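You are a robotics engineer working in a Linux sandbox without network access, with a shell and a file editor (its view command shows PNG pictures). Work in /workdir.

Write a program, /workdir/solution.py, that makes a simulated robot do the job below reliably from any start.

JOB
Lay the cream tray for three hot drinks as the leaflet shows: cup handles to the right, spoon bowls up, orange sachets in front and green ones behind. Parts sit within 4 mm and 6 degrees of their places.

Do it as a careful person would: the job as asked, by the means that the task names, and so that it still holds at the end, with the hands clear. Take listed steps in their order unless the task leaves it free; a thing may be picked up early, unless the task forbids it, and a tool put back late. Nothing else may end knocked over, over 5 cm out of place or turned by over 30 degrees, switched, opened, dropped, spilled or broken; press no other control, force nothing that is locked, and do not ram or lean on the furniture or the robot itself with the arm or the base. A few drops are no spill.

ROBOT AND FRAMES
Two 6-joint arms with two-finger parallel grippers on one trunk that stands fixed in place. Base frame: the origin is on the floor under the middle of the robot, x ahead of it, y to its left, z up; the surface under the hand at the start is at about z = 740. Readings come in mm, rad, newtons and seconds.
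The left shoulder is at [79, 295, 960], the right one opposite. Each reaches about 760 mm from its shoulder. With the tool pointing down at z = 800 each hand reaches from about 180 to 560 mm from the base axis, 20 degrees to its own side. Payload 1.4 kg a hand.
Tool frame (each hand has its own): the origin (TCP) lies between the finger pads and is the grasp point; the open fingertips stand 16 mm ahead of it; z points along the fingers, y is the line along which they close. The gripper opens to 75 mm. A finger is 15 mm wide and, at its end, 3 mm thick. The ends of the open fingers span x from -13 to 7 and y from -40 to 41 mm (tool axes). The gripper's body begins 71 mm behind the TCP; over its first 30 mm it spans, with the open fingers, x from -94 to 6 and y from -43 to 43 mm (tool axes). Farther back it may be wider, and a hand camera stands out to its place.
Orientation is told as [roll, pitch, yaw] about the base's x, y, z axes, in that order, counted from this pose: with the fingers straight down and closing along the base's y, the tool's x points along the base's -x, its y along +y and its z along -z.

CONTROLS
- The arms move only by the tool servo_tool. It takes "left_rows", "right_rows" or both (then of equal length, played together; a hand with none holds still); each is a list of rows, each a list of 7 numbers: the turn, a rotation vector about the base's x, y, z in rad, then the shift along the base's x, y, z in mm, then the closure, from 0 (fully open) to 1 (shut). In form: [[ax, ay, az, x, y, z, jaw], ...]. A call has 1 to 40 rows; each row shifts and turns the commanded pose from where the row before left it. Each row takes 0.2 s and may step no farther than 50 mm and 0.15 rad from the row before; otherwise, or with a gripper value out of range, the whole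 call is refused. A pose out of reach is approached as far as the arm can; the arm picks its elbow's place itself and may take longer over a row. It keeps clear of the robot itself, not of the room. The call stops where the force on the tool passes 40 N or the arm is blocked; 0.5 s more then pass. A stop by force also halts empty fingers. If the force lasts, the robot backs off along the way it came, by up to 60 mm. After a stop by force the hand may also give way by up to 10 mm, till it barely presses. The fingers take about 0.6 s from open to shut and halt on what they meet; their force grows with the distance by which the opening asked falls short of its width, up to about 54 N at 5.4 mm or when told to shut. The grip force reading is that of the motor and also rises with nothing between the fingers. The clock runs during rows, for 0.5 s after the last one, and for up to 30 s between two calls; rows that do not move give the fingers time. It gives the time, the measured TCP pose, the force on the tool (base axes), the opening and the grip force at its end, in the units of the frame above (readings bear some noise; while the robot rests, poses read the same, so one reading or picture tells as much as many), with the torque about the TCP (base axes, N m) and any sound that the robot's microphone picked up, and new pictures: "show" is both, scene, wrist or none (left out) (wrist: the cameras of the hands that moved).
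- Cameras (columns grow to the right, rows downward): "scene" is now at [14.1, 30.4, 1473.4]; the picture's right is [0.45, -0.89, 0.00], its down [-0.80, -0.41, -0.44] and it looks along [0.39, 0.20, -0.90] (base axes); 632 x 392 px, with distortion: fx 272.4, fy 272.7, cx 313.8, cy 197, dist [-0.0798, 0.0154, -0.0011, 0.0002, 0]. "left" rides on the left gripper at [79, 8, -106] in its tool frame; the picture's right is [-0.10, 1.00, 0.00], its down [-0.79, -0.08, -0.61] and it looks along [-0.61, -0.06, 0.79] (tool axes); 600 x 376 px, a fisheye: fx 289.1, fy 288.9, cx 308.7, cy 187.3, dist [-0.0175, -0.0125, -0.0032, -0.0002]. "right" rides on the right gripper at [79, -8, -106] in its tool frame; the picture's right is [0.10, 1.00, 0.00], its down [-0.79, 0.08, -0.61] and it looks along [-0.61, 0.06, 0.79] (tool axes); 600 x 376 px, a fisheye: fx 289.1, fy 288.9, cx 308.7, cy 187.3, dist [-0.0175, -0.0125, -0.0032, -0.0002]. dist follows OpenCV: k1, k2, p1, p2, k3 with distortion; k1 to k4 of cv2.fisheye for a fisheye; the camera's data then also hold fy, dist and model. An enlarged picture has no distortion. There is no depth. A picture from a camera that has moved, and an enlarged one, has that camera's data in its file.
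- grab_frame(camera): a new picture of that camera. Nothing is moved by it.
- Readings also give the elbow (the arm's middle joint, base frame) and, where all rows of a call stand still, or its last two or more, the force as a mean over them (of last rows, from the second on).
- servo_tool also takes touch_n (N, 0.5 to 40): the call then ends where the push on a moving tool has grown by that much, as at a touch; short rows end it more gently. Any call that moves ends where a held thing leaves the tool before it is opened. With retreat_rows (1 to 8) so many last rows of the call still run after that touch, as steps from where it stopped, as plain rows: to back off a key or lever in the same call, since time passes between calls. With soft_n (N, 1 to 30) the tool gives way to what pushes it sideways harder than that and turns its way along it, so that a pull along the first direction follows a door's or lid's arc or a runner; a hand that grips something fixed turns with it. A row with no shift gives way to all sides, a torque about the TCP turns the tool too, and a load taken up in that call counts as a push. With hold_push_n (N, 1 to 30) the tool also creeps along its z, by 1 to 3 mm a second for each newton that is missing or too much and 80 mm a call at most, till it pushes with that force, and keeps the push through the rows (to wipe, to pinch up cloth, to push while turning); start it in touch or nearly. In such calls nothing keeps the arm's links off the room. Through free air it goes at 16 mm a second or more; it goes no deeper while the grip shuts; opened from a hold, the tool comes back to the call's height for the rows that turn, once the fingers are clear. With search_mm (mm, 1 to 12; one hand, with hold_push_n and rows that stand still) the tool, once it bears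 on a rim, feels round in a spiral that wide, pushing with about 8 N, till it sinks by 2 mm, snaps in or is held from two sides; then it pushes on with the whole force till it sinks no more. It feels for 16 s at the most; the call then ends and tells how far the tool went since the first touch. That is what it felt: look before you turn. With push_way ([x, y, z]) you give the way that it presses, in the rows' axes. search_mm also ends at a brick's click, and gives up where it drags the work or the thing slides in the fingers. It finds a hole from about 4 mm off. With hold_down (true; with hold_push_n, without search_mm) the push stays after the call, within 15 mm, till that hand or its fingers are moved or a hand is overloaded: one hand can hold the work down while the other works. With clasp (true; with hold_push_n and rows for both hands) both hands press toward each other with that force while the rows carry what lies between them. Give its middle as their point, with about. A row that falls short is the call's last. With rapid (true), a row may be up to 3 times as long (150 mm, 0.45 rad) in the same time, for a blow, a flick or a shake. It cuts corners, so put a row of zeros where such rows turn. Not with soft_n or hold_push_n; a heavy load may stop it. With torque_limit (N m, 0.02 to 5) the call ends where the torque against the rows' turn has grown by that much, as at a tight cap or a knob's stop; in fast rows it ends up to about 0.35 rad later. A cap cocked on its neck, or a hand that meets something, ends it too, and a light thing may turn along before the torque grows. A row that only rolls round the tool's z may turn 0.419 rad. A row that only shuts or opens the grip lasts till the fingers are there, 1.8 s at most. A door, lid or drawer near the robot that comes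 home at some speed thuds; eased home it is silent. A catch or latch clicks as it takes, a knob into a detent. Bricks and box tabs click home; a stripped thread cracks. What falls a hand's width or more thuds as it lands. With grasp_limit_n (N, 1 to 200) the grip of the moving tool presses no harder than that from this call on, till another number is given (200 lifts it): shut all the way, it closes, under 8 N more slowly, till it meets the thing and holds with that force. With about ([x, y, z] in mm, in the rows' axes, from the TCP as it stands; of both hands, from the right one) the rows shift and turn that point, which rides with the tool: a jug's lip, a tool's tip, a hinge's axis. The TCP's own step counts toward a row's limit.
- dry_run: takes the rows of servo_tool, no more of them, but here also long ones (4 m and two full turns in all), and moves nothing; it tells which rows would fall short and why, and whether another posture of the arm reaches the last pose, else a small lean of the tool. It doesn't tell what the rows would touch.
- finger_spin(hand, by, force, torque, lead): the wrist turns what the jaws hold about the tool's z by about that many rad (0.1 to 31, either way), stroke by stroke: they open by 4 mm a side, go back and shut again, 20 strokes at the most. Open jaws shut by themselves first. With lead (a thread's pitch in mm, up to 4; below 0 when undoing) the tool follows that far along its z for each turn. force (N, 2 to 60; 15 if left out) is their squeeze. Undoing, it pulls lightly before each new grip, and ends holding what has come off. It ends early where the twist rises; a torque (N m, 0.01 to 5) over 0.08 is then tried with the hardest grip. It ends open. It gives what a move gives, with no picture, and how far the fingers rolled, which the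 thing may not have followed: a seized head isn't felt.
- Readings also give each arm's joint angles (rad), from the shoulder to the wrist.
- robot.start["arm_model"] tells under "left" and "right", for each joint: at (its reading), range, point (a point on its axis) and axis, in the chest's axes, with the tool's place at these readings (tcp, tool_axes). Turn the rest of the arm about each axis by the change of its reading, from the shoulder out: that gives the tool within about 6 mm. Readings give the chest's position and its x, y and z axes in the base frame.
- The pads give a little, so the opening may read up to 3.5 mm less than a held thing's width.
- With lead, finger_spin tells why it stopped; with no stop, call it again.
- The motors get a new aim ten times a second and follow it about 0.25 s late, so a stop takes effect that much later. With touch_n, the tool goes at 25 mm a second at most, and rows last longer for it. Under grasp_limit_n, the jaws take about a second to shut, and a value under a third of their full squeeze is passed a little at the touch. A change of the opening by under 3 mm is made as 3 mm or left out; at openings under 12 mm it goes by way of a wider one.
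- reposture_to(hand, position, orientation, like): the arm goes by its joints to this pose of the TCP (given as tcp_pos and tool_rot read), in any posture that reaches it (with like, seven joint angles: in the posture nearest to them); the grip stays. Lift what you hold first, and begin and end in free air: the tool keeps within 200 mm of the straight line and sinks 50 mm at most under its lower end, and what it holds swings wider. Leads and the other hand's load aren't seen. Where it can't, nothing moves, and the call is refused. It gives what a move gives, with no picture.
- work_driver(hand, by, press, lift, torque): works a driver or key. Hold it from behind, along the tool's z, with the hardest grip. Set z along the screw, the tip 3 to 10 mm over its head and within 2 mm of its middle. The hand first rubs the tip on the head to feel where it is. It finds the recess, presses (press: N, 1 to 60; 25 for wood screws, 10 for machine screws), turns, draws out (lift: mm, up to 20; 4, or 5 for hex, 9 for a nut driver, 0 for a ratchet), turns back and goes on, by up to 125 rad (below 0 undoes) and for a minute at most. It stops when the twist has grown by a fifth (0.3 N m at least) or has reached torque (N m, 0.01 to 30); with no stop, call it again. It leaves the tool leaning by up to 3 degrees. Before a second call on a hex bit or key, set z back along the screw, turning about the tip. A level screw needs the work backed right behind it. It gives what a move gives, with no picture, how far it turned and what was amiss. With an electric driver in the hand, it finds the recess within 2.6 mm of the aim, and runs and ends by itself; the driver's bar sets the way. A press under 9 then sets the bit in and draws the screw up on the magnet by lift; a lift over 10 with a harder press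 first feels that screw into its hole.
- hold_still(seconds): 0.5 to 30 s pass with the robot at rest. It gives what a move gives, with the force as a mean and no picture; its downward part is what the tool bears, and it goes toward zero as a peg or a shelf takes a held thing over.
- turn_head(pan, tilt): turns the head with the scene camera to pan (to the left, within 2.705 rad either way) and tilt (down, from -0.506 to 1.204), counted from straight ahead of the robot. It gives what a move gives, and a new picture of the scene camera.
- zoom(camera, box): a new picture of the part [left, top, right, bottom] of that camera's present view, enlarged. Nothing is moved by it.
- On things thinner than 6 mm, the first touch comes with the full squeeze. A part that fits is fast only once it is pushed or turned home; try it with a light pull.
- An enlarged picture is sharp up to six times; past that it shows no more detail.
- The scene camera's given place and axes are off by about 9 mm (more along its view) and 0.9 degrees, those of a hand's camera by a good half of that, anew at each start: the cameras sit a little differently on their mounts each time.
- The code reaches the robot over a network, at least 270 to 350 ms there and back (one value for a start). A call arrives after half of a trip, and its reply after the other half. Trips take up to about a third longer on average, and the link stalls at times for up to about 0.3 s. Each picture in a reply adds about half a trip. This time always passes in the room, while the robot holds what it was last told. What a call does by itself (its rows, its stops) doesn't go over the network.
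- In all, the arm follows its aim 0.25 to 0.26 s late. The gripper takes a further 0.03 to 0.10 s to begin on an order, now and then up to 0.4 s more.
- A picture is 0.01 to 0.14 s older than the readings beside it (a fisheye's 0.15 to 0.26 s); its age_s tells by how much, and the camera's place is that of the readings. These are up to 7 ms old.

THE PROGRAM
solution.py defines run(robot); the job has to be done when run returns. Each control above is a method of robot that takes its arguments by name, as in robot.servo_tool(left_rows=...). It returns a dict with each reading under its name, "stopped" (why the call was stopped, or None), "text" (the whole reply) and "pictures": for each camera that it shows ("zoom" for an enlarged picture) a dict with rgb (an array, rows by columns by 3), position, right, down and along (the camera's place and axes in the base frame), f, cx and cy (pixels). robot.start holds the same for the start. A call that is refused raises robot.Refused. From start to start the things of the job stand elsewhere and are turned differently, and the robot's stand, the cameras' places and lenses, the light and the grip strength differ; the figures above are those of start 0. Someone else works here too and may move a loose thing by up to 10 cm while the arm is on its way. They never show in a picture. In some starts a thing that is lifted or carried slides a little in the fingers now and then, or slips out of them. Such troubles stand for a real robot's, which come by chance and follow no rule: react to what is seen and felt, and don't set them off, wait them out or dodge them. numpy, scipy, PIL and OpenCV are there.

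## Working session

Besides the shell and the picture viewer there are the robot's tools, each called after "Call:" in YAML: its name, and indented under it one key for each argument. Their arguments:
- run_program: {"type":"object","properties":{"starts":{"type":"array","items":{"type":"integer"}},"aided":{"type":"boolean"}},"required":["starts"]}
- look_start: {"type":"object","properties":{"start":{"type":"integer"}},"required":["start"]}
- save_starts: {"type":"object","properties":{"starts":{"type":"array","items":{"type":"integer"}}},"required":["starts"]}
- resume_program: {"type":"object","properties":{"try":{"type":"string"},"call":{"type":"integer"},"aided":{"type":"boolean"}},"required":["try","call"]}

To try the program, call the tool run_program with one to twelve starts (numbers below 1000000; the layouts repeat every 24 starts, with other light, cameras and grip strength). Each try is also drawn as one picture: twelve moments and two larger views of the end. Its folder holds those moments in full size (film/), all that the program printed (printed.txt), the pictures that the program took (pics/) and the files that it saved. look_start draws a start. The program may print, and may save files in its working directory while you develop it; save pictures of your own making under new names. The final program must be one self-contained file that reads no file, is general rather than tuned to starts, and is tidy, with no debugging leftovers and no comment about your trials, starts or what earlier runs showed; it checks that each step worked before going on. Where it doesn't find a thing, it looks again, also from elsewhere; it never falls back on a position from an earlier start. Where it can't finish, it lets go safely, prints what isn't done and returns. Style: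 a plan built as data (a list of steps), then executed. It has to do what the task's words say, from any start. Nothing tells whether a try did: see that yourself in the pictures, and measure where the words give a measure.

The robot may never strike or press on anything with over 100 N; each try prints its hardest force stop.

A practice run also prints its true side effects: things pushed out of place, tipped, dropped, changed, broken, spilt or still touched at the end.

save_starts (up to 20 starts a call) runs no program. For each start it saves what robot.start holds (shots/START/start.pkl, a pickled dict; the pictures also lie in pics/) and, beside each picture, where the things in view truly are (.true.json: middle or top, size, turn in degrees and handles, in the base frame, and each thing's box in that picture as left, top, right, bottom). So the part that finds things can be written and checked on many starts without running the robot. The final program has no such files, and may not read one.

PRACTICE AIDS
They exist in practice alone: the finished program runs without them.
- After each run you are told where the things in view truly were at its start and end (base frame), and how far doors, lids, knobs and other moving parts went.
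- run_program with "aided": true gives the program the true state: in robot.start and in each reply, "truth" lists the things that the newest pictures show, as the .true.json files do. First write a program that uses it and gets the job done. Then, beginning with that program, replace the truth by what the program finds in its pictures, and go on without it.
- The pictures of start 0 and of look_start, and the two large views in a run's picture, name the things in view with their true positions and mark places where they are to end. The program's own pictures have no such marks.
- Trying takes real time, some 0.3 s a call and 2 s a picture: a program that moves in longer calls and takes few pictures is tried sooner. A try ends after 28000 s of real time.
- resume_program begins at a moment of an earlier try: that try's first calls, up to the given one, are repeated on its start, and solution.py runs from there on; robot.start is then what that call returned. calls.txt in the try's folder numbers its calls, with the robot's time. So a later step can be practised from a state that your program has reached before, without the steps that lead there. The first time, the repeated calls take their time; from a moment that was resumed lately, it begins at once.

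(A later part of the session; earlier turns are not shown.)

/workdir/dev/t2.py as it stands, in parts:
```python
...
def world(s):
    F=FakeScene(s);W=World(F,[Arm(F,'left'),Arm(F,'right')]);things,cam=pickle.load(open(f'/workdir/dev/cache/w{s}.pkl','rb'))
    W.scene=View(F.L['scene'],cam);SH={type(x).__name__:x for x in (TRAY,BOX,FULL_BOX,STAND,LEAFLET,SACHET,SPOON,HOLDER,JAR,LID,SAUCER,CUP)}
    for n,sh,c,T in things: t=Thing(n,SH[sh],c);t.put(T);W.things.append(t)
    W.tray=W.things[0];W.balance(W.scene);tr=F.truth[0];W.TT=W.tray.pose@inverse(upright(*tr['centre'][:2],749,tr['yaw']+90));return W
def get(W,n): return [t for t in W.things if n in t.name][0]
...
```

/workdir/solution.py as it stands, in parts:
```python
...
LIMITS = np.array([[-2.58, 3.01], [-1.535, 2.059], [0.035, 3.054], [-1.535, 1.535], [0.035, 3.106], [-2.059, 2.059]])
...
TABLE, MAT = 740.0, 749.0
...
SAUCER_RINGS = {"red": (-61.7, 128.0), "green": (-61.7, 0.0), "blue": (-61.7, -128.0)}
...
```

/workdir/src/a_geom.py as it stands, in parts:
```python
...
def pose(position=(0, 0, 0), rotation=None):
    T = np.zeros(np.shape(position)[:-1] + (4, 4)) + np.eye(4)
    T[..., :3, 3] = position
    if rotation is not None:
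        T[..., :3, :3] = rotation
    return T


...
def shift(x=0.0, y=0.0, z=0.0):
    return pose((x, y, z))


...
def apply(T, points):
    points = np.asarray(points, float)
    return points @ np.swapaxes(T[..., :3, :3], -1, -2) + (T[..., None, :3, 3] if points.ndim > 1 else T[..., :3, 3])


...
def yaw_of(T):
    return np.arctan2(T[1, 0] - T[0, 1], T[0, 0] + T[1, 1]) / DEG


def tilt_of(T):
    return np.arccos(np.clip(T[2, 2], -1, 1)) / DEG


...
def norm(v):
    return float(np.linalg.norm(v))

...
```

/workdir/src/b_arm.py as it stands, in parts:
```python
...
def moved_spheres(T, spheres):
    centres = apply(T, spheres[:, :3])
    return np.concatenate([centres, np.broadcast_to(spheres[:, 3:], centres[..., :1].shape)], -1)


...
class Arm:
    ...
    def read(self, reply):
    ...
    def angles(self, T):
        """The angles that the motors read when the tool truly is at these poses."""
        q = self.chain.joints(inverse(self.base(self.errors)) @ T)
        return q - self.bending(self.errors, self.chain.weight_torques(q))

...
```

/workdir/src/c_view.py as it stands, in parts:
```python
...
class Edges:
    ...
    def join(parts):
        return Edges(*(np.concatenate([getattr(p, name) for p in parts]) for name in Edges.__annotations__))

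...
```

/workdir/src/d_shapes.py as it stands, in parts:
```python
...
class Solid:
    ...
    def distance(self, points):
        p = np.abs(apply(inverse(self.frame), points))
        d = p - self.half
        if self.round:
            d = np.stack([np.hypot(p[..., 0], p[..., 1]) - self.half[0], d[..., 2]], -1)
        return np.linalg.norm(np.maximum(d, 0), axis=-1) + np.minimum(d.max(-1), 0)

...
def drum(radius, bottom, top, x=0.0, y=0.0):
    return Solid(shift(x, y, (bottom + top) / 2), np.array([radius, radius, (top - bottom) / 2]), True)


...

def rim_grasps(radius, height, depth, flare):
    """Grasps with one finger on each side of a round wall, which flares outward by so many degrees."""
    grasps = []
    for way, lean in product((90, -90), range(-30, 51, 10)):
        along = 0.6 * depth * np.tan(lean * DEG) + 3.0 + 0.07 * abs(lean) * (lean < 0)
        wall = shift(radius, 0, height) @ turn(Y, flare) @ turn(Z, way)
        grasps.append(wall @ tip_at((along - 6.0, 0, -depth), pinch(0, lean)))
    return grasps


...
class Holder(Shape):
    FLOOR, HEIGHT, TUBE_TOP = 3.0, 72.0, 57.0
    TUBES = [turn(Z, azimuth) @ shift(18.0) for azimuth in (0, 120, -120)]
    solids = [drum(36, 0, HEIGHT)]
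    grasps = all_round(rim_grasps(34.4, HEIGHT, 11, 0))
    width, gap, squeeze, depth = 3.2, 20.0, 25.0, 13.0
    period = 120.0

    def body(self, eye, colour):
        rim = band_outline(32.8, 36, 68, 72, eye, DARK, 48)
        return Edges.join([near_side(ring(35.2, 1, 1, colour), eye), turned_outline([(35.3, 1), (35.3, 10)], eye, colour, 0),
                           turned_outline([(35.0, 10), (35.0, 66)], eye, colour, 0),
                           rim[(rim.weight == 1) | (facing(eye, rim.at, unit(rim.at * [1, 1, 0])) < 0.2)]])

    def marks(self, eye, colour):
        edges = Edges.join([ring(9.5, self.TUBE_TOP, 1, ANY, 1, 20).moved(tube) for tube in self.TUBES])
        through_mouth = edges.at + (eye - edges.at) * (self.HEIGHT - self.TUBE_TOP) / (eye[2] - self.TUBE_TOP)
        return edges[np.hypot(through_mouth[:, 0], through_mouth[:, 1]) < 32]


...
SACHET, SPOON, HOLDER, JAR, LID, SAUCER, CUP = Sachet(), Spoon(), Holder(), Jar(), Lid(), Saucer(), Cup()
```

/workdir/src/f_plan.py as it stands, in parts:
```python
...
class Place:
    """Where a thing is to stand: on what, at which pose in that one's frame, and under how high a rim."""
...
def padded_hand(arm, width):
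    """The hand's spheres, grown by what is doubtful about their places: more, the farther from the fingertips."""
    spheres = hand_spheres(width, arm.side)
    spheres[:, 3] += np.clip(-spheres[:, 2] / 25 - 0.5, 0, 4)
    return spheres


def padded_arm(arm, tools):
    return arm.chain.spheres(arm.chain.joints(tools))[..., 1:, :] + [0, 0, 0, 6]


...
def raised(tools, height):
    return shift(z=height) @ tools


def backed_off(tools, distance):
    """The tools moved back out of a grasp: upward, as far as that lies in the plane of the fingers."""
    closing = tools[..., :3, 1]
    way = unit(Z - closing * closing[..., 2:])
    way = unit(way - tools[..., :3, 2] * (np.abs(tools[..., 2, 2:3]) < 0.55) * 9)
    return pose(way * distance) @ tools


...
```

```bash
cd /workdir; cat src/e_world.py; cat dev/fake.py dev/t1.py
```

```text
# ------------------------------------------------------------------ what the robot knows of its table

WORK_AREA = np.array([[180.0, -580.0], [820.0, 880.0]])
ROBOT_PLATE = block(0, 0, 172, 432, 800, 863)
HEAD_POSE = {"pan": 0.3, "tilt": 1.0}
HEAD_CAMERA_SPREAD = (9, 9, 12, 1, 1, 1)
STEADY = (1e-3,) * 6
SETTLED, FOUND, FOUND_LEVEL = (0.8, 0.8, 0.5, 0.5, 0.5, 1.0), (10, 10, 4, 8, 8, 8), (8, 8, 0.3, 0.1, 0.1, 5)
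SEEN_WELL, BORNE_OUT = 25, 0.5
CREAM = np.array([1.0, 0.98, 0.88])


def spread(deviations):
    return np.diag(np.square(deviations, dtype=float))


@dataclass(eq=False)
class Thing:
    name: str
    shape: Shape
    colour: int = ANY
    pose: np.ndarray = None
    covariance: np.ndarray = None

    @property
    def solids(self):
        return [solid.moved(self.pose) for solid in self.shape.solids]

    @property
    def middle(self):
        return apply(self.pose, self.shape.middle)

    def put(self, T, deviations=SETTLED):
        self.pose, self.covariance = T, spread(deviations)


class World:
    """The things on the table, placed in the frame of the head camera, and the ways to look at them."""

    def __init__(self, robot, arms):
        self.robot, self.arms, self.things = robot, arms, []
        self.scene = self.tray = None
        self.whites = {}

    def solids(self, but=()):
        return [ROBOT_PLATE] + [solid for thing in self.things if thing not in but for solid in thing.solids]

    def hidden(self, view, points, thing=None):
        """Which of the points lie behind another thing or behind the robot."""
        eye = view.pose[:3, 3]
        hidden = np.zeros(len(points), bool)
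        for solid in self.solids(but=[thing]):
            hidden |= solid.hides(points, eye, 0.3)
        ranges = np.linalg.norm(points - eye, axis=1, keepdims=True)
        for arm in self.arms:
            own = arm is view.arm
            balls = arm.spheres(view.pose @ inverse(arm.mount) if own else None)
            centres, radii = balls[:, :3] - eye, balls[:, 3] + (1.0 if own else 2.0)
            distances = np.linalg.norm(centres, axis=1)
            ahead = (points - eye) / ranges @ centres.T
            crossed = (distances ** 2 - ahead ** 2 < radii ** 2) & (ahead > 0) & (ahead < ranges + radii)
            hidden |= crossed[:, distances > radii + 15].any(1)
        return hidden

    def outline(self, view, thing):
        edges = thing.shape.edges(apply(inverse(thing.pose), view.pose[:3, 3]), thing.colour)
        edges = edges[view.shows(view.pixels(apply(thing.pose, edges.at)))]
        return edges[~self.hidden(view, apply(thing.pose, edges.at), thing)]

    def fit(self, views, things, reaches, landmarks=(), camera=spread(STEADY), start=None):
        """Fit the first view's camera, with this covariance, and the things to the pictures; landmarks stay put.

        A thing in the hand that took the first view moves with the camera, and within the fingers.
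        """
        eye, origin, arm = views[0], views[0].pose, views[0].arm
        poses = [thing.pose for thing in things]

        def assume(x):
            eye.pose = nudged(origin, x[:6])
            for thing, T, delta in zip(things, poses, x[6:].reshape(-1, 6)):
                held = arm and thing is arm.held
                thing.pose = eye.pose @ inverse(arm.mount) @ nudged(np.eye(4), delta) @ arm.grip if held else nudged(T, delta)
        prior = block_diag(camera, *[thing.covariance for thing in things])
        start = None if start is None else np.pad(start, (0, len(prior) - len(start)))
        return fit_edges(list(product(views, [*things, *landmarks])), self.outline, assume, prior, reaches, start)

    def refit(self, views, thing, reaches=WIDE):
        """Fit one thing and return the fit's support; if that is poor or little is in view, leave the thing as it was."""
        before = thing.pose
        fit = self.fit(views, [thing], reaches)
        if fit.seen(thing) < SEEN_WELL:
            thing.pose = before
            return None
        if fit.support(thing) < BORNE_OUT:
            thing.pose = before
        else:
            thing.covariance = fit.covariance[6:, 6:] + spread(thing.shape.drift)
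        return fit.support(thing)

    def balance(self, view):
        """Learn from the tray's cream floor how white looks to this camera."""
        points = apply(self.tray.pose, [(x, y, TRAY.FLOOR) for x in range(-105, 20, 15) for y in range(-180, 181, 15)])
        points = points[view.shows(view.pixels(points)) & ~self.hidden(view, points, self.tray)]
        if len(points) > 20:
            self.whites[view.arm] = np.median(view.sample(view.pixels(points)), axis=0) / CREAM

    def colours(self, view, pixels):
        return view.sample(pixels) / self.whites.get(view.arm, 200.0)

    def colour_seen(self, view, thing):
        """How much of what lies just within the thing's outline has its colour."""
        edges = self.outline(view, thing)
        edges = edges[edges.kind == thing.colour].moved(thing.pose)
        if thing.colour == ANY or len(edges) < 5:
            return 1.0
        uv, normal = edge_pixels(view, edges)
        scale = view.focal[0] / norm(thing.middle - view.pose[:3, 3])
        return colour_share(self.colours(view, uv - normal * max(1.8 * scale, 1.5)), thing.colour)

    def zoom(self, point, radius):
        """An enlarged picture of the head camera round a point."""
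        scene = self.scene
        middle = scene.pixels(point)
        half = min(radius / norm(point - scene.pose[:3, 3]) * scene.focal[0], scene.height / 2)
        middle = np.clip(middle, half, np.array([scene.width, scene.height]) - half)
        box = [float(v) for v in (*middle - half, *middle + half)]
        return View(self.robot.zoom(camera="scene", box=box)["pictures"]["zoom"], scene.pose)

    def close_up(self, thing):
        return self.zoom(thing.middle, max(1.15 * thing.shape.radius, 165))

    def overview(self):
        return [self.zoom(np.array([400.0, y, MAT]), 440) for y in (480, -150)]

    def open_ground(self, view, thing):
        """A picture that is 1 where nothing that is known stands in the way."""
        v, u = np.mgrid[:view.height:6, :view.width:6]
        rays = view.rays(np.c_[u.ravel(), v.ravel()]) @ view.pose[:3, :3].T
        points = view.pose[:3, 3] + rays * (MAT + 22 - view.pose[2, 3]) / np.minimum(rays[:, 2:], -0.05)
        free = ~self.hidden(view, points, thing).reshape(v.shape)
        return cv2.resize(free.astype(np.float32), (view.width, view.height))

    def sightings(self, view, thing, area, rests):
        """Poses within the area at which the thing's outline would suit the picture, with their merits."""
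        shape, ground, found = thing.shape, self.open_ground(view, thing), []
        distance = norm(view.pose[:3, 3] - [*np.mean(area, axis=0), MAT])
        step, cell = 4.0, 4.0 * np.clip(distance // 16, 12, 50)
        axis = np.arange(-cell / 2 - step, cell / 2 + step + 0.1, step)
        shifts = np.stack(np.meshgrid(axis, axis, [0]), -1).reshape(-1, 3)
        blur = round(float(np.clip(2.0 * view.focal[0] / distance, 1.2, 3.0)), 1)
        for x, y in product(*[np.arange(low + cell / 2, high + cell / 2, cell) for low, high in area.T]):
            if view.shows(view.pixels(shifts[::7] + [x, y, MAT])).mean() < 0.2:
                continue
            for rest in rests:
                T = shift(x, y, MAT) @ rest
                edges = shape.body(apply(inverse(T), view.pose[:3, 3]), thing.colour).thinned(shape.samples).moved(T)
                uv = view.pixels(edges.at[:, None] + shifts)
                shown = view.sample(uv, ground) * view.shows(uv)
                normal = edge_pixels(view, edges)[1]
                merit = edge_merit(view, uv, normal, edges.kind, blur)
                merit = edges.weight @ (merit * shown) / np.maximum(edges.weight @ shown, 0.65 * edges.weight.sum())
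                peaks = np.flatnonzero((maximum_filter(merit.reshape(len(axis), -1), 5).ravel() == merit) & (merit > 0.05))
                coloured = edges.kind == thing.colour
                if thing.colour != ANY and coloured.any() and len(peaks):
                    within = (uv[:, peaks] - 2 * blur * normal[:, None])[coloured].swapaxes(0, 1)
                    merit[peaks] *= 0.2 + np.minimum(colour_share(self.colours(view, within), thing.colour), 0.6)
                found += [(merit[i], view, pose(shifts[i]) @ T) for i in peaks]
        return found

    def face(self, view, thing):
        """Turn a round thing so that its handle or its tubes suit the picture."""
        trials = []
        for yaw in np.arange(0, thing.shape.period, 4.0):
            T = thing.pose @ turn(Z, yaw)
            marks = thing.shape.marks(apply(inverse(T), view.pose[:3, 3]), thing.colour)
            if marks is None:
                return
            if len(marks):
                uv, normal = edge_pixels(view, marks.moved(T))
                merit = edge_merit(view, uv[:, None], normal, marks.kind, 1.2)[:, 0] * view.shows(uv)
                trials.append((merit.sum() / (len(marks) + 10), yaw))
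        if trials:
            thing.pose = thing.pose @ turn(Z, max(trials)[1])

    def pin_down(self, view, thing):
        """Fit a thing whose pose is known only roughly, from several beginnings. Returns how good the best fit is."""
        rough, best = thing.pose, (0.0, thing.pose, thing.covariance)
        doubt = spread(FOUND if thing.shape.tips else FOUND_LEVEL)
        beginnings = [(0, 0, 0, 0, 0), (4, 0, 0, 0, 0), (-4, 0, 0, 0, 0), (0, 4, 0, 0, 0), (0, -4, 0, 0, 0)]
        if thing.shape.tips:
            beginnings += [(0, 0, 0, 11, 0), (0, 0, 0, -11, 0), (0, 0, 0, 0, 11), (0, 0, 0, 0, -11)]
        for delta in beginnings:
            thing.pose, thing.covariance = rough, doubt
            start = nudged(pose(thing.middle), [*delta, 0]) @ inverse(pose(thing.middle)) @ rough
            self.fit([view], [thing], WIDE[:3], start=np.r_[np.zeros(6), difference(start, rough)])
            self.face(view, thing)
            fit = self.fit([view], [thing], WIDE[1:])
            merit = fit.support(thing) * min(1, fit.seen(thing) / SEEN_WELL, 2.5 * self.colour_seen(view, thing))
            if merit > best[0]:
                best = merit, thing.pose, fit.covariance[6:, 6:] + spread(thing.shape.drift)
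            if merit > 0.85:
                break
        thing.pose, thing.covariance = best[1:]
        return best[0]

    def candidates(self, thing, views, area, rests):
        """The few likeliest poses of the thing, each with the view that shows it."""
        others, chosen = self.solids(but=[thing]), []
        found = sorted((s for view in views for s in self.sightings(view, thing, area, rests)), key=lambda s: -s[0])
        for merit, view, T in found:
            core = apply(T, thing.shape.middle)
            if len(chosen) == 4 or merit < 0.6 * found[0][0] and chosen:
                break
            if all(solid.distance(core) > 0 for solid in others) and all(norm(core - c) > 25 for c, _, _ in chosen):
                chosen.append((core, view, T))
        return [candidate[1:] for candidate in chosen]

    def search(self, thing, views, area=WORK_AREA):
        """Look for the thing all over the area. Returns whether it was found."""
        best = BORNE_OUT, thing.pose, thing.covariance
        for view, T in (c for rests in thing.shape.rests for c in self.candidates(thing, views, area, rests)):
            thing.pose = T
            quality = self.pin_down(view if view.arm else self.close_up(thing), thing)
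            note("sighting", thing.name, T[:3, 3], 0, round(quality, 2))
            best = max(best, (quality, thing.pose, thing.covariance), key=lambda b: b[0])
            if quality > 0.7:
                break
        thing.pose, thing.covariance = best[1:]
        if best[0] > BORNE_OUT and thing not in self.things:
            self.things.append(thing)
        return best[0] > BORNE_OUT

    def find_tray(self):
        """Find the tray, and by it the true pose of the head camera."""
        self.scene = View(self.robot.turn_head(**HEAD_POSE)["pictures"]["scene"])
        tray, views = Thing("tray", TRAY), self.overview()
        for _, T in (c for rests in TRAY.rests for c in self.candidates(tray, views, WORK_AREA, rests)):
            tray.put(T, (30, 30, 0.1, 0.02, 0.02, 4))
            view = self.close_up(tray)
            fit = self.fit([view], [tray], VERY_WIDE + WIDE, camera=spread(HEAD_CAMERA_SPREAD))
            if fit.support(tray) > 0.6:
                self.scene.pose, self.tray = view.pose, tray
                tray.covariance = spread(TRAY.drift)
                self.things.append(tray)
                self.balance(view)
                return
        raise Trouble("the tray is not in view")

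    def add(self, name, shape, colour, T):
        """Take in a thing that should stand at this pose, if a close look bears that out."""
        thing = Thing(name, shape, colour)
        thing.put(T, (1.5, 1.5, 0.5, 1, 1.5, 2))
        self.things.append(thing)
        return thing

    def find_sachets(self, box):
        """Read the colour that stands in each slot of the supply box."""
        box.shape = BOX
        sachets = [self.add("sachet", SACHET, ANY, box.pose @ shift(x, y, BOX.FLOOR)) for x, y in slot_places(0, 0)]
        view = self.close_up(box)
        band = np.array([(-3, y, z) for y in np.linspace(-25, 25, 11) for z in (72, 75, 78)])
        for sachet in sachets:
            seen = self.colours(view, view.pixels(apply(sachet.pose, band)))
            colour = max(("orange", "purple", "green"), key=lambda name: colour_share(seen, COLOURS[name]))
            sachet.name, sachet.colour = colour + " sachet", COLOURS[colour]
            note(colour, colour_share(seen, sachet.colour))
        fit = self.fit([view], [box, *sachets], WIDE[1:])
        return [fit.support(sachet) for sachet in sachets]

    def find_spoons(self, stand):
        spoons = [self.add("spoon", SPOON, ANY, stand.pose @ shift(x, 0, STAND.FLOOR)) for x in STAND.HOLES]
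        fit = self.fit([self.close_up(stand)], [stand, *spoons], WIDE[1:])
        return [fit.support(spoon) for spoon in spoons]

    def hand_view(self, arm):
        reply = self.robot.grab_frame(camera=arm.name)
        arm.read(reply)
        return View(reply["pictures"][arm.name], arm.tool @ arm.mount, arm)

    def look_at_fingers(self, view):
        """Learn how the camera sits on the hand."""
        arm = view.arm
        fingers, mount = Thing("fingers", Fingers(arm.width), pose=np.eye(4)), arm.mount
        edges, view.pose = fingers.shape.body(None, ANY), mount

        def assume(x):
            view.pose = nudged(mount, x)
        start = np.r_[mount[:3, :2] @ best_shift(view, edges, 30) * -0.42, 0, 0, 0]
        fit = fit_edges([(view, fingers)], lambda *_: edges, assume, arm.covariance[MOUNT, MOUNT], WIDE, start)
        note("fingers", fit.x, fit.support(fingers))
        if fit.support(fingers) > BORNE_OUT:
            arm.learn(np.eye(len(arm.errors))[MOUNT], fit.x, fit.covariance)
        view.pose = arm.tool @ arm.mount

    def look(self, arm, things=(), helpers=(), extra=(), view=None):
        """Fit the hand, these things and what it holds to a picture of its camera and any of the head's.

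        Helpers are fitted too but need not show. Returns the things that the pictures do not bear out; unless there
        are none, nothing is learnt.
        """
        view = view or self.hand_view(arm)
        things = [*things, *([arm.held] if arm.held else [])]
        loose = [*things, *helpers]
        camera, jacobian = arm.camera_belief()
        doubt = jacobian @ arm.covariance @ jacobian.T
        before, attempts = [(thing.pose, thing.covariance) for thing in loose], []
        if arm.held:
            arm.held.covariance = spread(arm.held.shape.play)
        for boldly in (False, True):
            view.pose, start = camera, np.zeros(6 + 6 * len(loose))
            for thing, (T, _) in zip(loose, before):
                thing.pose = T
            if boldly:
                self.guess_shifts(view, things, start)
            fit = self.fit([view, *extra], loose, VERY_WIDE if boldly else WIDE, [self.tray], doubt, start)
            supports = {thing: fit.support(thing) if fit.seen(thing) >= (10 if thing in things else 80) else None
                        for thing in (*things, self.tray)}
            known = [support for support in supports.values() if support is not None]
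            attempts.append((np.mean(known or [0]), fit, supports, view.pose, [thing.pose for thing in loose]))
            if min(known or [0]) > 0.65:
                break
        _, fit, supports, view.pose, poses = max(attempts, key=lambda attempt: attempt[0])
        missed = [thing for thing, support in supports.items() if support is not None and support < 0.42]
        note("look", arm.name, fit.x[:6], [(t.name, round(fit.support(t), 2), int(fit.seen(t))) for t in fit.tally],
             [np.round(d, 1) for d in fit.x[6:].reshape(-1, 6)[:len(things)]], len(attempts))
        record(self, view, extra, loose, poses)
        if missed:
            for thing, (T, covariance) in zip(loose, before):
                thing.pose, thing.covariance = T, covariance
            return missed
        for i, (thing, T) in enumerate(zip(loose, poses), 1):
            thing.pose = T
            thing.covariance = fit.covariance[6 * i:6 * i + 6, 6 * i:6 * i + 6] + spread(thing.shape.drift)
        if arm.held:
            arm.grip = arm.mount @ inverse(view.pose) @ arm.held.pose
        arm.learn(jacobian, fit.x[:6], fit.covariance[:6, :6])
        return []

    def guess_shifts(self, view, things, start):
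        """Where a fit from the believed poses fails, begin it from the best shift of each outline in the picture."""
        arm = view.arm
        for i, thing in enumerate([self.tray, *things]):
            edges = self.outline(view, thing).moved(thing.pose)
            if len(edges) < (10 if i else 80):
                continue
            middle = view.pixels(edges.at).mean(0)
            seen, expected = view.rays([middle + best_shift(view, edges, 22 if i else 40), middle]) @ view.pose[:3, :3].T
            distance = norm(edges.at.mean(0) - view.pose[:3, 3])
            if i == 0:
                start[3:6] = np.cross(seen, expected) / DEG
            elif thing is arm.held:
                start[6 * i:6 * i + 3] = distance * (seen - expected) @ arm.tool[:3, :3]
                thing.covariance = 4 * thing.covariance
            else:
                start[6 * i:6 * i + 3] = distance * (rotvec_matrix(start[3:6] * DEG) @ seen - expected)
                thing.covariance = thing.covariance + spread((6, 6, 2, 3, 3, 4) if thing.shape.tips else (6, 6, 0, 0, 0, 2))

# offline stand-in for the scene camera: zooms are resampled from survey tiles
def survey_path(s):
    for d in sorted(glob.glob(f'/workdir/runs/*_start{s}/log.pkl'),reverse=True):
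        if os.path.basename(os.path.dirname(d))[:3] in SURVEY_RUNS: return d
SURVEY_RUNS=('010','011','012')
class FakeScene:
    def __init__(self,s):
        self.L=pickle.load(open(survey_path(s),'rb'));self.scene=View(self.L['scene']);self.tiles=[View(t) for t in self.L['tiles']]
        self.start=dict(self.L['reply'],pictures={'scene':self.L['scene']});self.truth=self.L['truth'];self.n=0
    def render(self,f,cx,cy,w,h):
        v,u=np.mgrid[:h,:w];P=np.stack([(u+.5-cx)/f,(v+.5-cy)/f,np.ones((h,w))],-1)*100
        out=self.scene.sample(self.scene.project(P))
        for t in self.tiles:
            uv=t.project(P);ok=t.shows(uv,1)
            if ok.any():
                im=t.rgb if f>.7*t.focal[0] else cv2.GaussianBlur(t.rgb,(0,0),.4*t.focal[0]/f)
                out[ok]=t.sample(uv[ok],im)
        return dict(self.L['tiles'][0],rgb=out.astype(np.uint8),f=f,cx=cx,cy=cy)
    def zoom(self,camera,box):
        self.n+=1
        d=self.scene.rays(np.array([[box[0],box[1]],[box[2],box[3]],[box[0],box[3]],[box[2],box[1]]])-.5);p=d[:,:2]/d[:,2:]
        lo,hi=p.min(0),p.max(0);f=632/(hi-lo).max();w,h=np.round((hi-lo)*f).astype(int)
        return dict(self.start,pictures={'zoom':self.render(f,-lo[0]*f,-lo[1]*f,w,h)})
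    def grab_frame(self,camera): return self.start
    def turn_head(self,pan,tilt): return self.start
exec(open('/workdir/dev/lib.py').read())
N=[]
def note(*a):N.append(a)
for s in map(int,sys.argv[1:]):
    F=FakeScene(s);W=World(F,[Arm(F,'left'),Arm(F,'right')]);t0=time.time()
    W.find_tray();tr=F.truth[0];TT=upright(*tr['centre'][:2],749,tr['yaw']+90)@inverse(W.tray.pose)
    views=W.overview();out=[]
    L=[('box',FULL_BOX,WHITE),('stand',STAND,ANY)]+[(c+' cup',CUP,COLOURS[c]) for c in('red','green','blue')]+[(c+' saucer',SAUCER,COLOURS[c]) for c in('red','green','blue')]+[('holder',HOLDER,BLACK)]+[(c+' '+n,sh,COLOURS[c]) for n,sh in(('jar',JAR),('lid',LID)) for c in('yellow','white')]+[('leaflet',LEAFLET,ANY)]
    for n,sh,c in L:
        t=Thing(n,sh,c);N.clear();ok=W.search(t,views) if sh is not LEAFLET else W.search(t,[W.zoom(apply(W.tray.pose,[250,0,110]),400)],W.tray.pose[:2,3]+[[120,-100],[300,100]])
        if not ok or len(N)>1 or N[0][-1]<.7: out.append(n+' '+' '.join(f'{x[4]}' for x in N))
        if ok and sh is LEAFLET and 0: out.append('leaf %s %d'%(np.round(t.pose[:2,3]-W.tray.pose[:2,3]),yaw_of(t.pose)))
        if not ok: out.append(n.upper()+' NOT FOUND');continue
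        if sh is FULL_BOX: out.append('%.1f'%min(W.find_sachets(t))+''.join(x.name[0] for x in W.things[-6:])+'%.1f'%min(x[1] for x in N[-6:]))
        if sh is STAND: out.append('%.1f'%min(W.find_spoons(t)))
        tt=[x for x in F.truth if n in x['name']];P=TT@t.pose
        if tt:
            e=apply(P,sh.middle+(12*X if sh is CUP else 0))-tt[0]['centre'];dy=wrap(yaw_of(P)-tt[0]['yaw']-(90 if sh is HOLDER else 0),sh.period) if sh.period else 0;dt=tilt_of(P)-tt[0]['tilt']
            if norm(e)>8 or abs(dy)>4 or abs(dt)>3: out.append(f'{n} {np.round(e)} dyaw {dy:.0f} tilt {tilt_of(P):.0f}/{tt[0]["tilt"]}')
    print(s,round(time.time()-t0),'; '.join(out),flush=True)
    pickle.dump(([(t.name,type(t.shape).__name__,t.colour,t.pose) for t in W.things],W.scene.pose),open(f'/workdir/dev/cache/w{s}.pkl','wb'))
    cv2.imwrite(f'/workdir/dev/cache/w{s}.png',np.hstack([draw(W,v,W.things) for v in views]))
```

View /workdir/start0/pics/000_scene.png

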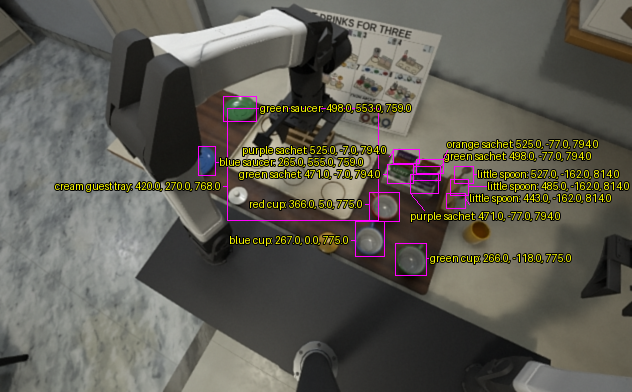

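```bash
cd /workdir; cat > dev/t5.py <<'EOF'
exec(open('/workdir/dev/t2.py').read().split("if __name__")[0])
from collections import Counter
def why(W,arm,thing,tools,lift,floor=MAT,top=4):
    flat=tools.reshape(-1,4,4);shape=thing.shape
    poses=np.array([flat,raised(flat,lift),backed_off(flat,shape.depth+HOVER)]);q=arm.angles(poses)
    slack=np.minimum(q-LIMITS[:,0],LIMITS[:,1]-q);ok=(slack>0).all((0,2));C=Counter()
    for i in np.flatnonzero(~ok):
        p,j=np.unravel_index(slack[:,i].argmin(),(3,6));C[f'j{j}{"lo" if q[p,i,j]<LIMITS[j,0] else "hi"}@{p}']+=1
    print(arm.name,thing.name,'reachable',ok.sum(),'of',len(flat),dict(C))
    if not ok.any(): return
    res=[];shut,wide=padded_hand(arm,shape.width),padded_hand(arm,shape.gap)
    sol=[('trunk',TRUNK),('plate',ROBOT_PLATE)]+[(f'{t.name}{k}',s) for t in W.things if t is not thing for k,s in enumerate(t.solids)]
    idx=np.flatnonzero(ok);P=poses[:,idx]
    sets=[('wide0',moved_spheres(P[0],wide),wide),('shut1',moved_spheres(P[1],shut),shut),('wide2',moved_spheres(P[2],wide),wide),('arm',padded_arm(arm,P[0]),None),('arm1',padded_arm(arm,P[1]),None)]
    best=np.full(len(idx),99.);lab=['']*len(idx)
    for nm,S,loc in sets:
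        for sn,s in sol+[('floor',None)]:
            g=(S[...,2]-floor if s is None else s.distance(S[...,:3]))-S[...,3]
            for k in np.flatnonzero(g.min(1)<best): best[k]=g[k].min();lab[k]=f'{nm} {sn} {np.round(loc[g[k].argmin()]) if loc is not None else g[k].argmin()}'
    for k in np.argsort(-best)[:top]:
        T=flat[idx[k]];print('   %.1f %s | z-axis %s tcp %s q %s'%(best[k],lab[k],T[:3,2],np.round(T[:3,3]),q[0,idx[k]]))
if __name__=='__main__':
    W=world(0);T=W.tray;L,R=W.arms;g=lambda n:get(W,n)
    for t in W.things: print(t.name,np.round(t.pose[:3,3]),round(yaw_of(t.pose)),round(tilt_of(t.pose)))
    rings=[Place(T,shift(*xy,TRAY.FLOOR),2.1) for xy in TRAY.SAUCER_RINGS.values()]
    g('red saucer').pose=rings[0].poses()[0]
    t=g('green saucer');why(W,L,t,t.pose@SAUCER.grasps,35,740);why(W,L,t,rings[1].poses()[0]@SAUCER.grasps,35)
    t=g('blue saucer');why(W,L,t,t.pose@SAUCER.grasps,35,740);why(W,L,t,rings[2].poses()[0]@SAUCER.grasps,35)
    t=g('holder');why(W,L,t,t.pose@HOLDER.grasps,35,740);why(W,L,t,T.pose@shift(*TRAY.HOLDER_RING,TRAY.FLOOR)@HOLDER.grasps,35)
EOF
python3 dev/t5.py
```

```text
tray [406. 265. 749.] 0 0
box [486. -46. 749.] 0 0
green sachet [459. -11. 753.] 1 0
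purple sachet [459. -81. 753.] 1 0
orange sachet [486. -11. 753.] 1 0
green sachet [486. -81. 753.] 1 0
purple sachet [513. -11. 753.] 0 0
orange sachet [514. -81. 753.] 1 0
stand [ 474. -166.  749.] 0 0
spoon [ 432. -167.  753.] 0 0
spoon [ 474. -166.  753.] 0 0
spoon [ 516. -166.  753.] 0 0
red cup [349. -10. 748.] 60 1
green cup [ 245. -121.  747.] -15 0
blue cup [244.  -8. 748.] 10 0
red saucer [372. 734. 743.] 0 15
green saucer [481. 548. 749.] 0 0
blue saucer [248. 547. 751.] 0 0
holder [574. 777. 744.] 24 3
yellow jar [ 404. -264.  741.] 0 1
white jar [240. 713. 745.] 0 1
yellow lid [205.  86. 746.] 0 0
white lid [212. 377. 747.] 0 1
leaflet [622. 218. 740.] 10 0
left green saucer reachable 12 of 48 {'j3hi@1': 18, 'j3hi@2': 6, 'j5hi@0': 2, 'j5lo@2': 3, 'j2lo@2': 2, 'j5hi@2': 3, 'j5lo@0': 2}
   13.5 wide0 floor [ 5.  8. 14.  2.] | z-axis [ 0.79  0.21 -0.58] tcp [428. 531. 770.] q [-0.81  0.74  2.34 -0.83  1.13  1.23]
   13.5 wide0 floor [-4.  8. 14.  2.] | z-axis [ 0.82 -0.   -0.58] tcp [426. 545. 770.] q [-0.9   0.78  2.12 -0.5   0.87  0.94]
   13.5 wide0 floor [-4.  8. 14.  2.] | z-axis [ 0.79 -0.21 -0.58] tcp [427. 560. 770.] q [-0.94  0.89  1.8  -0.03  0.7   0.59]
   13.5 wide0 floor [-4.  8. 14.  2.] | z-axis [ 0.71 -0.41 -0.58] tcp [432. 574. 770.] q [-0.94  1.08  1.34  0.57  0.62  0.18]
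left green saucer reachable 8 of 48 {'j3hi@1': 6, 'j3hi@2': 16, 'j5hi@0': 4, 'j5lo@2': 1, 'j3lo@0': 4, 'j1lo@2': 2, 'j2hi@1': 2, 'j5hi@2': 1, 'j5lo@0': 4}
   -0.5 arm red cup2 15 | z-axis [ 0.21  0.79 -0.57] tcp [328. 211. 774.] q [0.7  0.92 1.72 1.05 2.41 0.69]
   -3.8 wide0 red saucer0 [-21.  12. -21.   6.] | z-axis [ 0.01 -0.82 -0.57] tcp [342. 321. 774.] q [-0.45  0.92  1.72  1.05  0.74 -0.69]
   -5.3 wide0 red saucer0 [-25.  10. -12.   4.] | z-axis [ 0.22 -0.79 -0.57] tcp [327. 318. 774.] q [-0.53  0.77  2.02  0.7   0.66 -0.44]
   -16.1 wide2 plate [  83.    8. -119.   28.] | z-axis [ 0.4   0.71 -0.57] tcp [315. 217. 774.] q [0.78 0.77 2.02 0.7  2.49 0.44]
left blue saucer reachable 10 of 48 {'j3hi@2': 12, 'j3hi@1': 10, 'j5hi@0': 4, 'j5lo@2': 1, 'j3lo@0': 2, 'j3lo@2': 2, 'j2hi@2': 2, 'j5hi@2': 1, 'j5lo@0': 4}
   15.4 wide0 floor [-4.  8. 14.  2.] | z-axis [ 0.79 -0.22 -0.58] tcp [194. 559. 772.] q [-1.53  0.81  1.94  0.7   0.65 -0.37]
   15.3 wide0 floor [-4.  8. 14.  2.] | z-axis [ 0.71 -0.41 -0.57] tcp [199. 573. 771.] q [-1.46  0.97  1.6   1.08  0.72 -0.65]
   1.5 wide2 plate [  83.    8. -119.   28.] | z-axis [ 0.82 -0.   -0.58] tcp [193. 544. 772.] q [-1.58  0.66  2.27  0.23  0.61 -0.02]
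   1.4 wide0 red saucer0 [ -7. -29. -76.  18.] | z-axis [-0.58  0.58 -0.57] tcp [286. 506. 771.] q [-0.38  0.97  1.61  1.07  2.42  0.64]
left blue saucer reachable 10 of 48 {'j3hi@1': 14, 'j3hi@2': 8, 'j5hi@0': 3, 'j5lo@2': 2, 'j3lo@2': 4, 'j2hi@2': 2, 'j5hi@2': 2, 'j5lo@0': 3}
   5.2 wide0 tray1 [-4.  8. 14.  2.] | z-axis [ 0.22 -0.79 -0.57] tcp [328. 190. 774.] q [-0.12  0.6   2.41 -0.08  0.62  0.26]
   -4.9 wide0 tray0 [-82.  29. -76.  18.] | z-axis [ 0.01 -0.82 -0.57] tcp [342. 193. 774.] q [-0.09  0.74  2.06  0.45  0.61 -0.14]
   -10.8 wide0 tray0 [-82.  29. -76.  18.] | z-axis [-0.21 -0.79 -0.57] tcp [357. 191. 774.] q [-0.03  0.91  1.71  0.9   0.66 -0.48]
   -10.8 wide0 tray0 [-63.  29. -76.  18.] | z-axis [-0.4  -0.71 -0.57] tcp [371. 187. 774.] q [ 0.04  1.09  1.35  1.28  0.75 -0.73]
left holder reachable 0 of 432 {'j3hi@2': 77, 'j2lo@0': 248, 'j5hi@0': 56, 'j5lo@0': 51}
left holder reachable 217 of 432 {'j3hi@2': 76, 'j5hi@2': 61, 'j5hi@0': 9, 'j5lo@2': 69}
   51.9 arm plate 0 | z-axis [ 0.13  0.48 -0.87] tcp [442. 416. 828.] q [-0.19  0.48  1.85  0.55  2.04  1.06]
   51.7 arm plate 0 | z-axis [ 0.04  0.17 -0.98] tcp [444. 424. 830.] q [-0.15  0.51  1.84  0.72  1.73 -1.98]
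   51.6 arm plate 0 | z-axis [ 0.09  0.33 -0.94] tcp [443. 417. 829.] q [-0.26  0.53  1.74  0.68  1.87  1.02]
   51.5 arm plate 0 | z-axis [-0.    0.34 -0.94] tcp [443. 408. 829.] q [-0.24  0.56  1.69  0.8   1.91  1.33]
```

```bash
cd /workdir; cat > dev/t.py <<'EOF'
exec(open('/workdir/dev/t2.py').read().split("if __name__")[0])
for s in range(24):
    W=world(s);o=[]
    for n in ('tray','holder','white jar','yellow jar','white lid','yellow lid','red saucer','green saucer','blue saucer'):
        t=get(W,n);p=t.pose[:2,3];d=min(norm(p-[60,300]),norm(p-[60,-300]))
        o.append(f'{n[0]}{n.split()[-1][:2]} {p[0]:.0f},{p[1]:.0f}'+(f' d{d:.0f}' if d>540 else '')+(f' t{tilt_of(t.pose):.0f}' if tilt_of(t.pose)>4 else ''))
    print(s,' | '.join(o))
EOF
python3 dev/t.py; python3 - <<'EOF'
import pickle
s=pickle.load(open('/workdir/shots/0/start.pkl','rb'))
print([ (j['range']) for j in s['arm_model']['left']['joints']] if 'joints' in s['arm_model']['left'] else s['arm_model']['left'])
EOF
```

```text
0 ttr 406,265 | hho 574,777 d701 | wja 240,713 | yja 404,-264 | wli 212,377 | yli 205,86 | rsa 372,734 t15 | gsa 481,548 | bsa 248,547
1 ttr 467,188 | hho 706,490 d673 | wja 294,630 | yja 523,-377 | wli 292,141 | yli 292,61 | rsa 422,625 | gsa 536,475 | bsa 282,483
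2 ttr 407,215 | hho 478,653 d547 | wja 239,693 t14 | yja 447,-345 | wli 200,47 | yli 199,244 | rsa 346,612 | gsa 536,523 | bsa 250,498
3 ttr 423,221 | hho 694,534 d676 | wja 232,676 | yja 410,-312 | wli 209,178 | yli 237,54 | rsa 356,689 t15 | gsa 486,508 | bsa 248,531
4 ttr 462,170 | hho 704,489 d671 | wja 380,707 | yja 454,-345 | wli 274,312 | yli 261,2 | rsa 470,495 | gsa 641,667 d688 | bsa 292,468
5 ttr 391,227 | hho 501,733 d618 | wja 206,644 | yja 665,-221 d610 | wli 195,181 | yli 214,280 | rsa 341,666 | gsa 556,566 d563 t10 | bsa 238,511
6 ttr 409,182 | hho 636,560 d632 | wja 362,697 | yja 348,-379 | wli 215,256 | yli 225,83 | rsa 226,675 | gsa 467,470 | bsa 248,461
7 ttr 427,304 | hho 563,746 d672 | wja 244,697 | yja 335,-178 t10 | wli 243,355 | yli 209,170 | rsa 392,790 d592 t9 | gsa 494,591 | bsa 275,589
8 ttr 408,148 | hho 644,483 d612 | wja 219,605 | yja 465,-395 | wli 208,190 | yli 192,43 | rsa 360,689 | gsa 446,482 | bsa 251,430
9 ttr 429,218 | hho 618,667 d668 | wja 256,662 | yja 320,-306 | wli 241,250 | yli 234,62 | rsa 381,683 t18 | gsa 493,505 | bsa 275,501
10 ttr 466,177 | hho 712,493 d680 | wja 268,623 | yja 534,-347 | wli 270,323 | yli 265,131 | rsa 419,642 t15 | gsa 525,465 | bsa 307,458
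11 ttr 410,166 | hho 473,714 d585 | wja 218,593 | yja 377,-301 t17 | wli 197,134 | yli 236,37 | rsa 350,561 | gsa 663,495 d634 | bsa 254,449
12 ttr 473,164 | hho 622,686 d682 | wja 267,635 t16 | yja 453,-389 | wli 295,319 | yli 292,119 | rsa 436,666 | gsa 710,481 d675 | bsa 367,447
13 ttr 474,129 | hho 533,591 d556 t13 | wja 280,566 | yja 561,-396 | wli 294,84 | yli 263,-46 | rsa 410,522 | gsa 715,428 d667 | bsa 316,412
14 ttr 465,139 | hho 657,540 d643 | wja 289,607 t19 | yja 481,-369 | wli 287,120 | yli 270,-29 | rsa 408,588 | gsa 528,427 | bsa 309,422
15 ttr 411,270 | hho 562,729 d660 t9 | wja 195,736 t17 | yja 491,-279 | wli 212,405 | yli 240,299 | rsa 370,710 | gsa 468,559 | bsa 249,549
16 ttr 422,211 | hho 582,606 d605 t10 | wja 351,765 d549 | yja 683,-200 d631 | wli 221,326 | yli 240,218 | rsa 373,658 | gsa 475,487 | bsa 289,500
17 ttr 406,271 | hho 485,717 d595 | wja 198,697 | yja 499,-264 | wli 397,530 | yli 215,174 | rsa 349,716 | gsa 552,582 d567 t15 | bsa 249,553
18 ttr 418,118 | hho 528,625 d570 | wja 242,568 | yja 314,-374 | wli 235,275 | yli 225,78 | rsa 379,586 t14 | gsa 479,406 | bsa 282,416
19 ttr 460,256 | hho 681,617 d697 | wja 235,698 | yja 448,-245 | wli 265,323 | yli 263,177 | rsa 458,794 d634 | gsa 485,526 | bsa 295,534
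20 ttr 415,178 | hho 544,630 d586 | wja 202,613 | yja 312,-358 | wli 228,162 | yli 243,45 | rsa 358,601 | gsa 559,462 t14 | bsa 254,458
21 ttr 415,276 | hho 717,606 d725 | wja 355,805 d585 | yja 705,-166 d659 | wli 224,310 | yli 209,453 | rsa 352,670 | gsa 476,564 | bsa 257,557
22 ttr 479,136 | hho 631,535 d618 t13 | wja 610,644 d649 | yja 667,-142 d627 | wli 299,162 | yli 292,-14 | rsa 401,610 t15 | gsa 550,423 | bsa 388,425
23 ttr 451,208 | hho 451,718 d572 | wja 277,652 | yja 422,-315 | wli 239,322 | yli 272,110 | rsa 389,601 | gsa 557,542 d552 | bsa 294,491
{'at': [0.23387, 0.16563, 0.0, 1.68599, 1.28317, 1.57725, 0.22497], 'range': [[-2.58309, 3.01942], [-1.53589, 2.05949], [0.0, 0.0], [0.03491, 3.05433], [-1.53589, 1.53589], [0.03491, 3.10669], [-2.05949, 2.05949]], 'point': [[60.0, 300.0, -40.9], [79.4, 295.3, 0.0], [79.4, 295.3, 0.0], [121.8, 285.3, 260.4], [367.0, 226.9, 250.1], [405.9, 217.6, 176.4], [367.7, 226.9, 140.8]], 'axis': [[0.0, 0.0, -1.0], [0.2317, 0.9728, 0.0], [0.0, 0.0, 0.0], [0.2317, 0.9728, 0.0], [0.2317, 0.9728, 0.0], [0.9728, -0.2317, 0.0068], [-0.0082, -0.0047, 1.0]], 'slides': [False, False, False, False, False, False, False], 'tcp': [324.8, 227.9, 9.5], 'tool_axes': [[-0.9999, 0.0089, -0.0081], [0.0089, 1.0, 0.0048], [0.0082, 0.0047, -1.0]]}
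```

```bash
cd /workdir; cat > dev/t6.py <<'EOF'
# penetration of the hand into the thing's own true shape, per grasp family
exec(open('/workdir/dev/lib.py').read())
def wall(profile,th):
    pr=np.array(profile,float);t=np.linspace(0,1,40)[:,None];pts=np.vstack([a+t*(b-a) for a,b in zip(pr,pr[1:])])
    return lambda P:cdist(np.c_[np.hypot(P[:,0],P[:,1]),P[:,2]],pts).min(1)-th/2
cupw=wall([(0,2),(18,2),(23.5,9),(28,16),(30.8,25),(32.9,38),(34.3,51)],3.5)
hw=wall([(34.4,1),(34.4,70.4)],3.2)
def holder(P): return np.minimum(hw(P),drum(27.5,0,57).distance(P))
sw=wall([(0,3),(28,3),(53.5,19.3)],2.5)
def finger_pts(width):
    o=[]
    for z in np.arange(15.5,-60,-1.5):
        back=np.interp(-z,[-16,-3,31,41,53],[-5.5,-15,-46,-60,-92]);th=np.interp(-z,[-16,-3,12,51],[3,5.5,8.5,25])
        o+=[(x,s*(width/2+y),z) for x in np.linspace(back,6.5,int((6.5-back)/2)+2) for y in (0,th/2,th) for s in(1,-1)]
    return np.array(o)
for name,sh,f,G in (('cup',CUP,cupw,rim_grasps(34.3,CUP.HEIGHT,17,5)),('holder',HOLDER,holder,HOLDER.grasps[::24]),('saucer',SAUCER,sw,SAUCER.grasps[::24])):
    for g in G[:max(len(G)//2,1)]:
        r=[f(apply(g,finger_pts(w))).min() for w in (sh.width,sh.width+2,sh.width+4,sh.width+6,sh.gap-6,sh.gap)]
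        P=apply(g,finger_pts(sh.gap));print(name,'lean %.0f'%np.degrees(np.arccos(-g[2,2])),'cam up' if g[2,0]>0 else 'cam dn',np.array(r),np.round(g[:3,3],1),'low %.1f'%P[:,2].min())
EOF
sed -i 's/def rim_grasps(radius, height, depth, flare):/def rim_grasps(radius, height, depth, flare, leans=range(-30, 51, 10)):/; s/product((90, -90), range(-30, 51, 10)):/product((90, -90), leans):/; s/rim_grasps(34.4, HEIGHT, 11, 0))/rim_grasps(34.4, HEIGHT, 11, 0, range(-30, 71, 10)))/' src/d_shapes.py; python3 dev/t6.py
```

```text
cup lean 30 cam up [-1.71 -1.74 -1.7  -1.51 -1.57 -1.73] [34.   1.  49.1] low 31.7
cup lean 21 cam up [-1.68 -1.65 -1.73 -1.65 -1.63 -1.32] [34.1 -0.  50.3] low 32.6
cup lean 11 cam up [-1.62 -1.67 -1.58 -1.49 -0.88  1.02] [34.1 -1.4 51. ] low 33.6
cup lean 5 cam up [-1.71 -1.56 -1.03 -0.12  1.63  4.02] [34.2 -3.  51.2] low 34.6
cup lean 11 cam dn [-1.63 -0.77  0.1   0.94  2.93  5.6 ] [34.1 -3.9 51. ] low 33.5
cup lean 21 cam dn [-1.6  -0.9   0.03  0.96  2.97  5.65] [34.1 -4.6 50.3] low 32.4
cup lean 30 cam dn [-1.66 -1.48 -0.59  0.32  2.22  4.79] [34.  -4.9 49.1] low 31.4
cup lean 40 cam dn [-1.64 -1.67 -1.36 -0.74  1.16  3.46] [33.9 -4.4 47.6] low 30.5
cup lean 50 cam dn [-1.66 -1.66 -1.66 -1.54 -0.55  1.46] [33.7 -2.7 45.7] low 29.7
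holder lean 30 cam up [-1.29 -1.42 -1.48 -1.27 -1.2  -1.49] [34.4  3.  74.4] low 58.1
holder lean 20 cam up [-1.55 -1.35 -1.21 -1.2  -0.92  0.31] [34.4  1.3 75.6] low 59.0
holder lean 10 cam up [-1.3  -1.47 -0.64  0.08  1.91  2.98] [34.4 -0.8 76.3] low 60.0
holder lean 0 cam dn [-1.32 -0.38  0.55  1.4   3.56  4.  ] [34.4 -3.  76.5] low 61.0
holder lean 10 cam dn [-1.4  -0.54  0.41  1.35  2.87  2.87] [34.4 -4.5 76.3] low 59.9
holder lean 20 cam dn [-1.57 -0.72  0.19  1.12  1.78  1.78] [34.4 -5.9 75.6] low 58.8
holder lean 30 cam dn [-1.51 -1.15 -0.33  0.58  0.75  0.75] [34.4 -6.9 74.4] low 57.8
holder lean 40 cam dn [-1.28 -1.19 -1.   -0.18 -0.18 -0.18] [34.4 -7.4 72.9] low 56.8
holder lean 50 cam dn [-1.47 -1.28 -1.13 -1.28 -0.98 -0.98] [34.4 -7.  71. ] low 56.0
holder lean 60 cam dn [-1.5  -1.3  -1.11 -1.46 -1.63 -1.63] [34.4 -5.  68.8] low 55.4
holder lean 70 cam dn [-1.48 -1.38 -1.57 -1.27 -1.23 -2.11] [34.4  0.6 66.3] low 54.9
saucer lean 55 cam up [-1.2  -0.6   0.38  1.37  0.63  3.6 ] [55.8 -2.5 20.3] low 3.5
```

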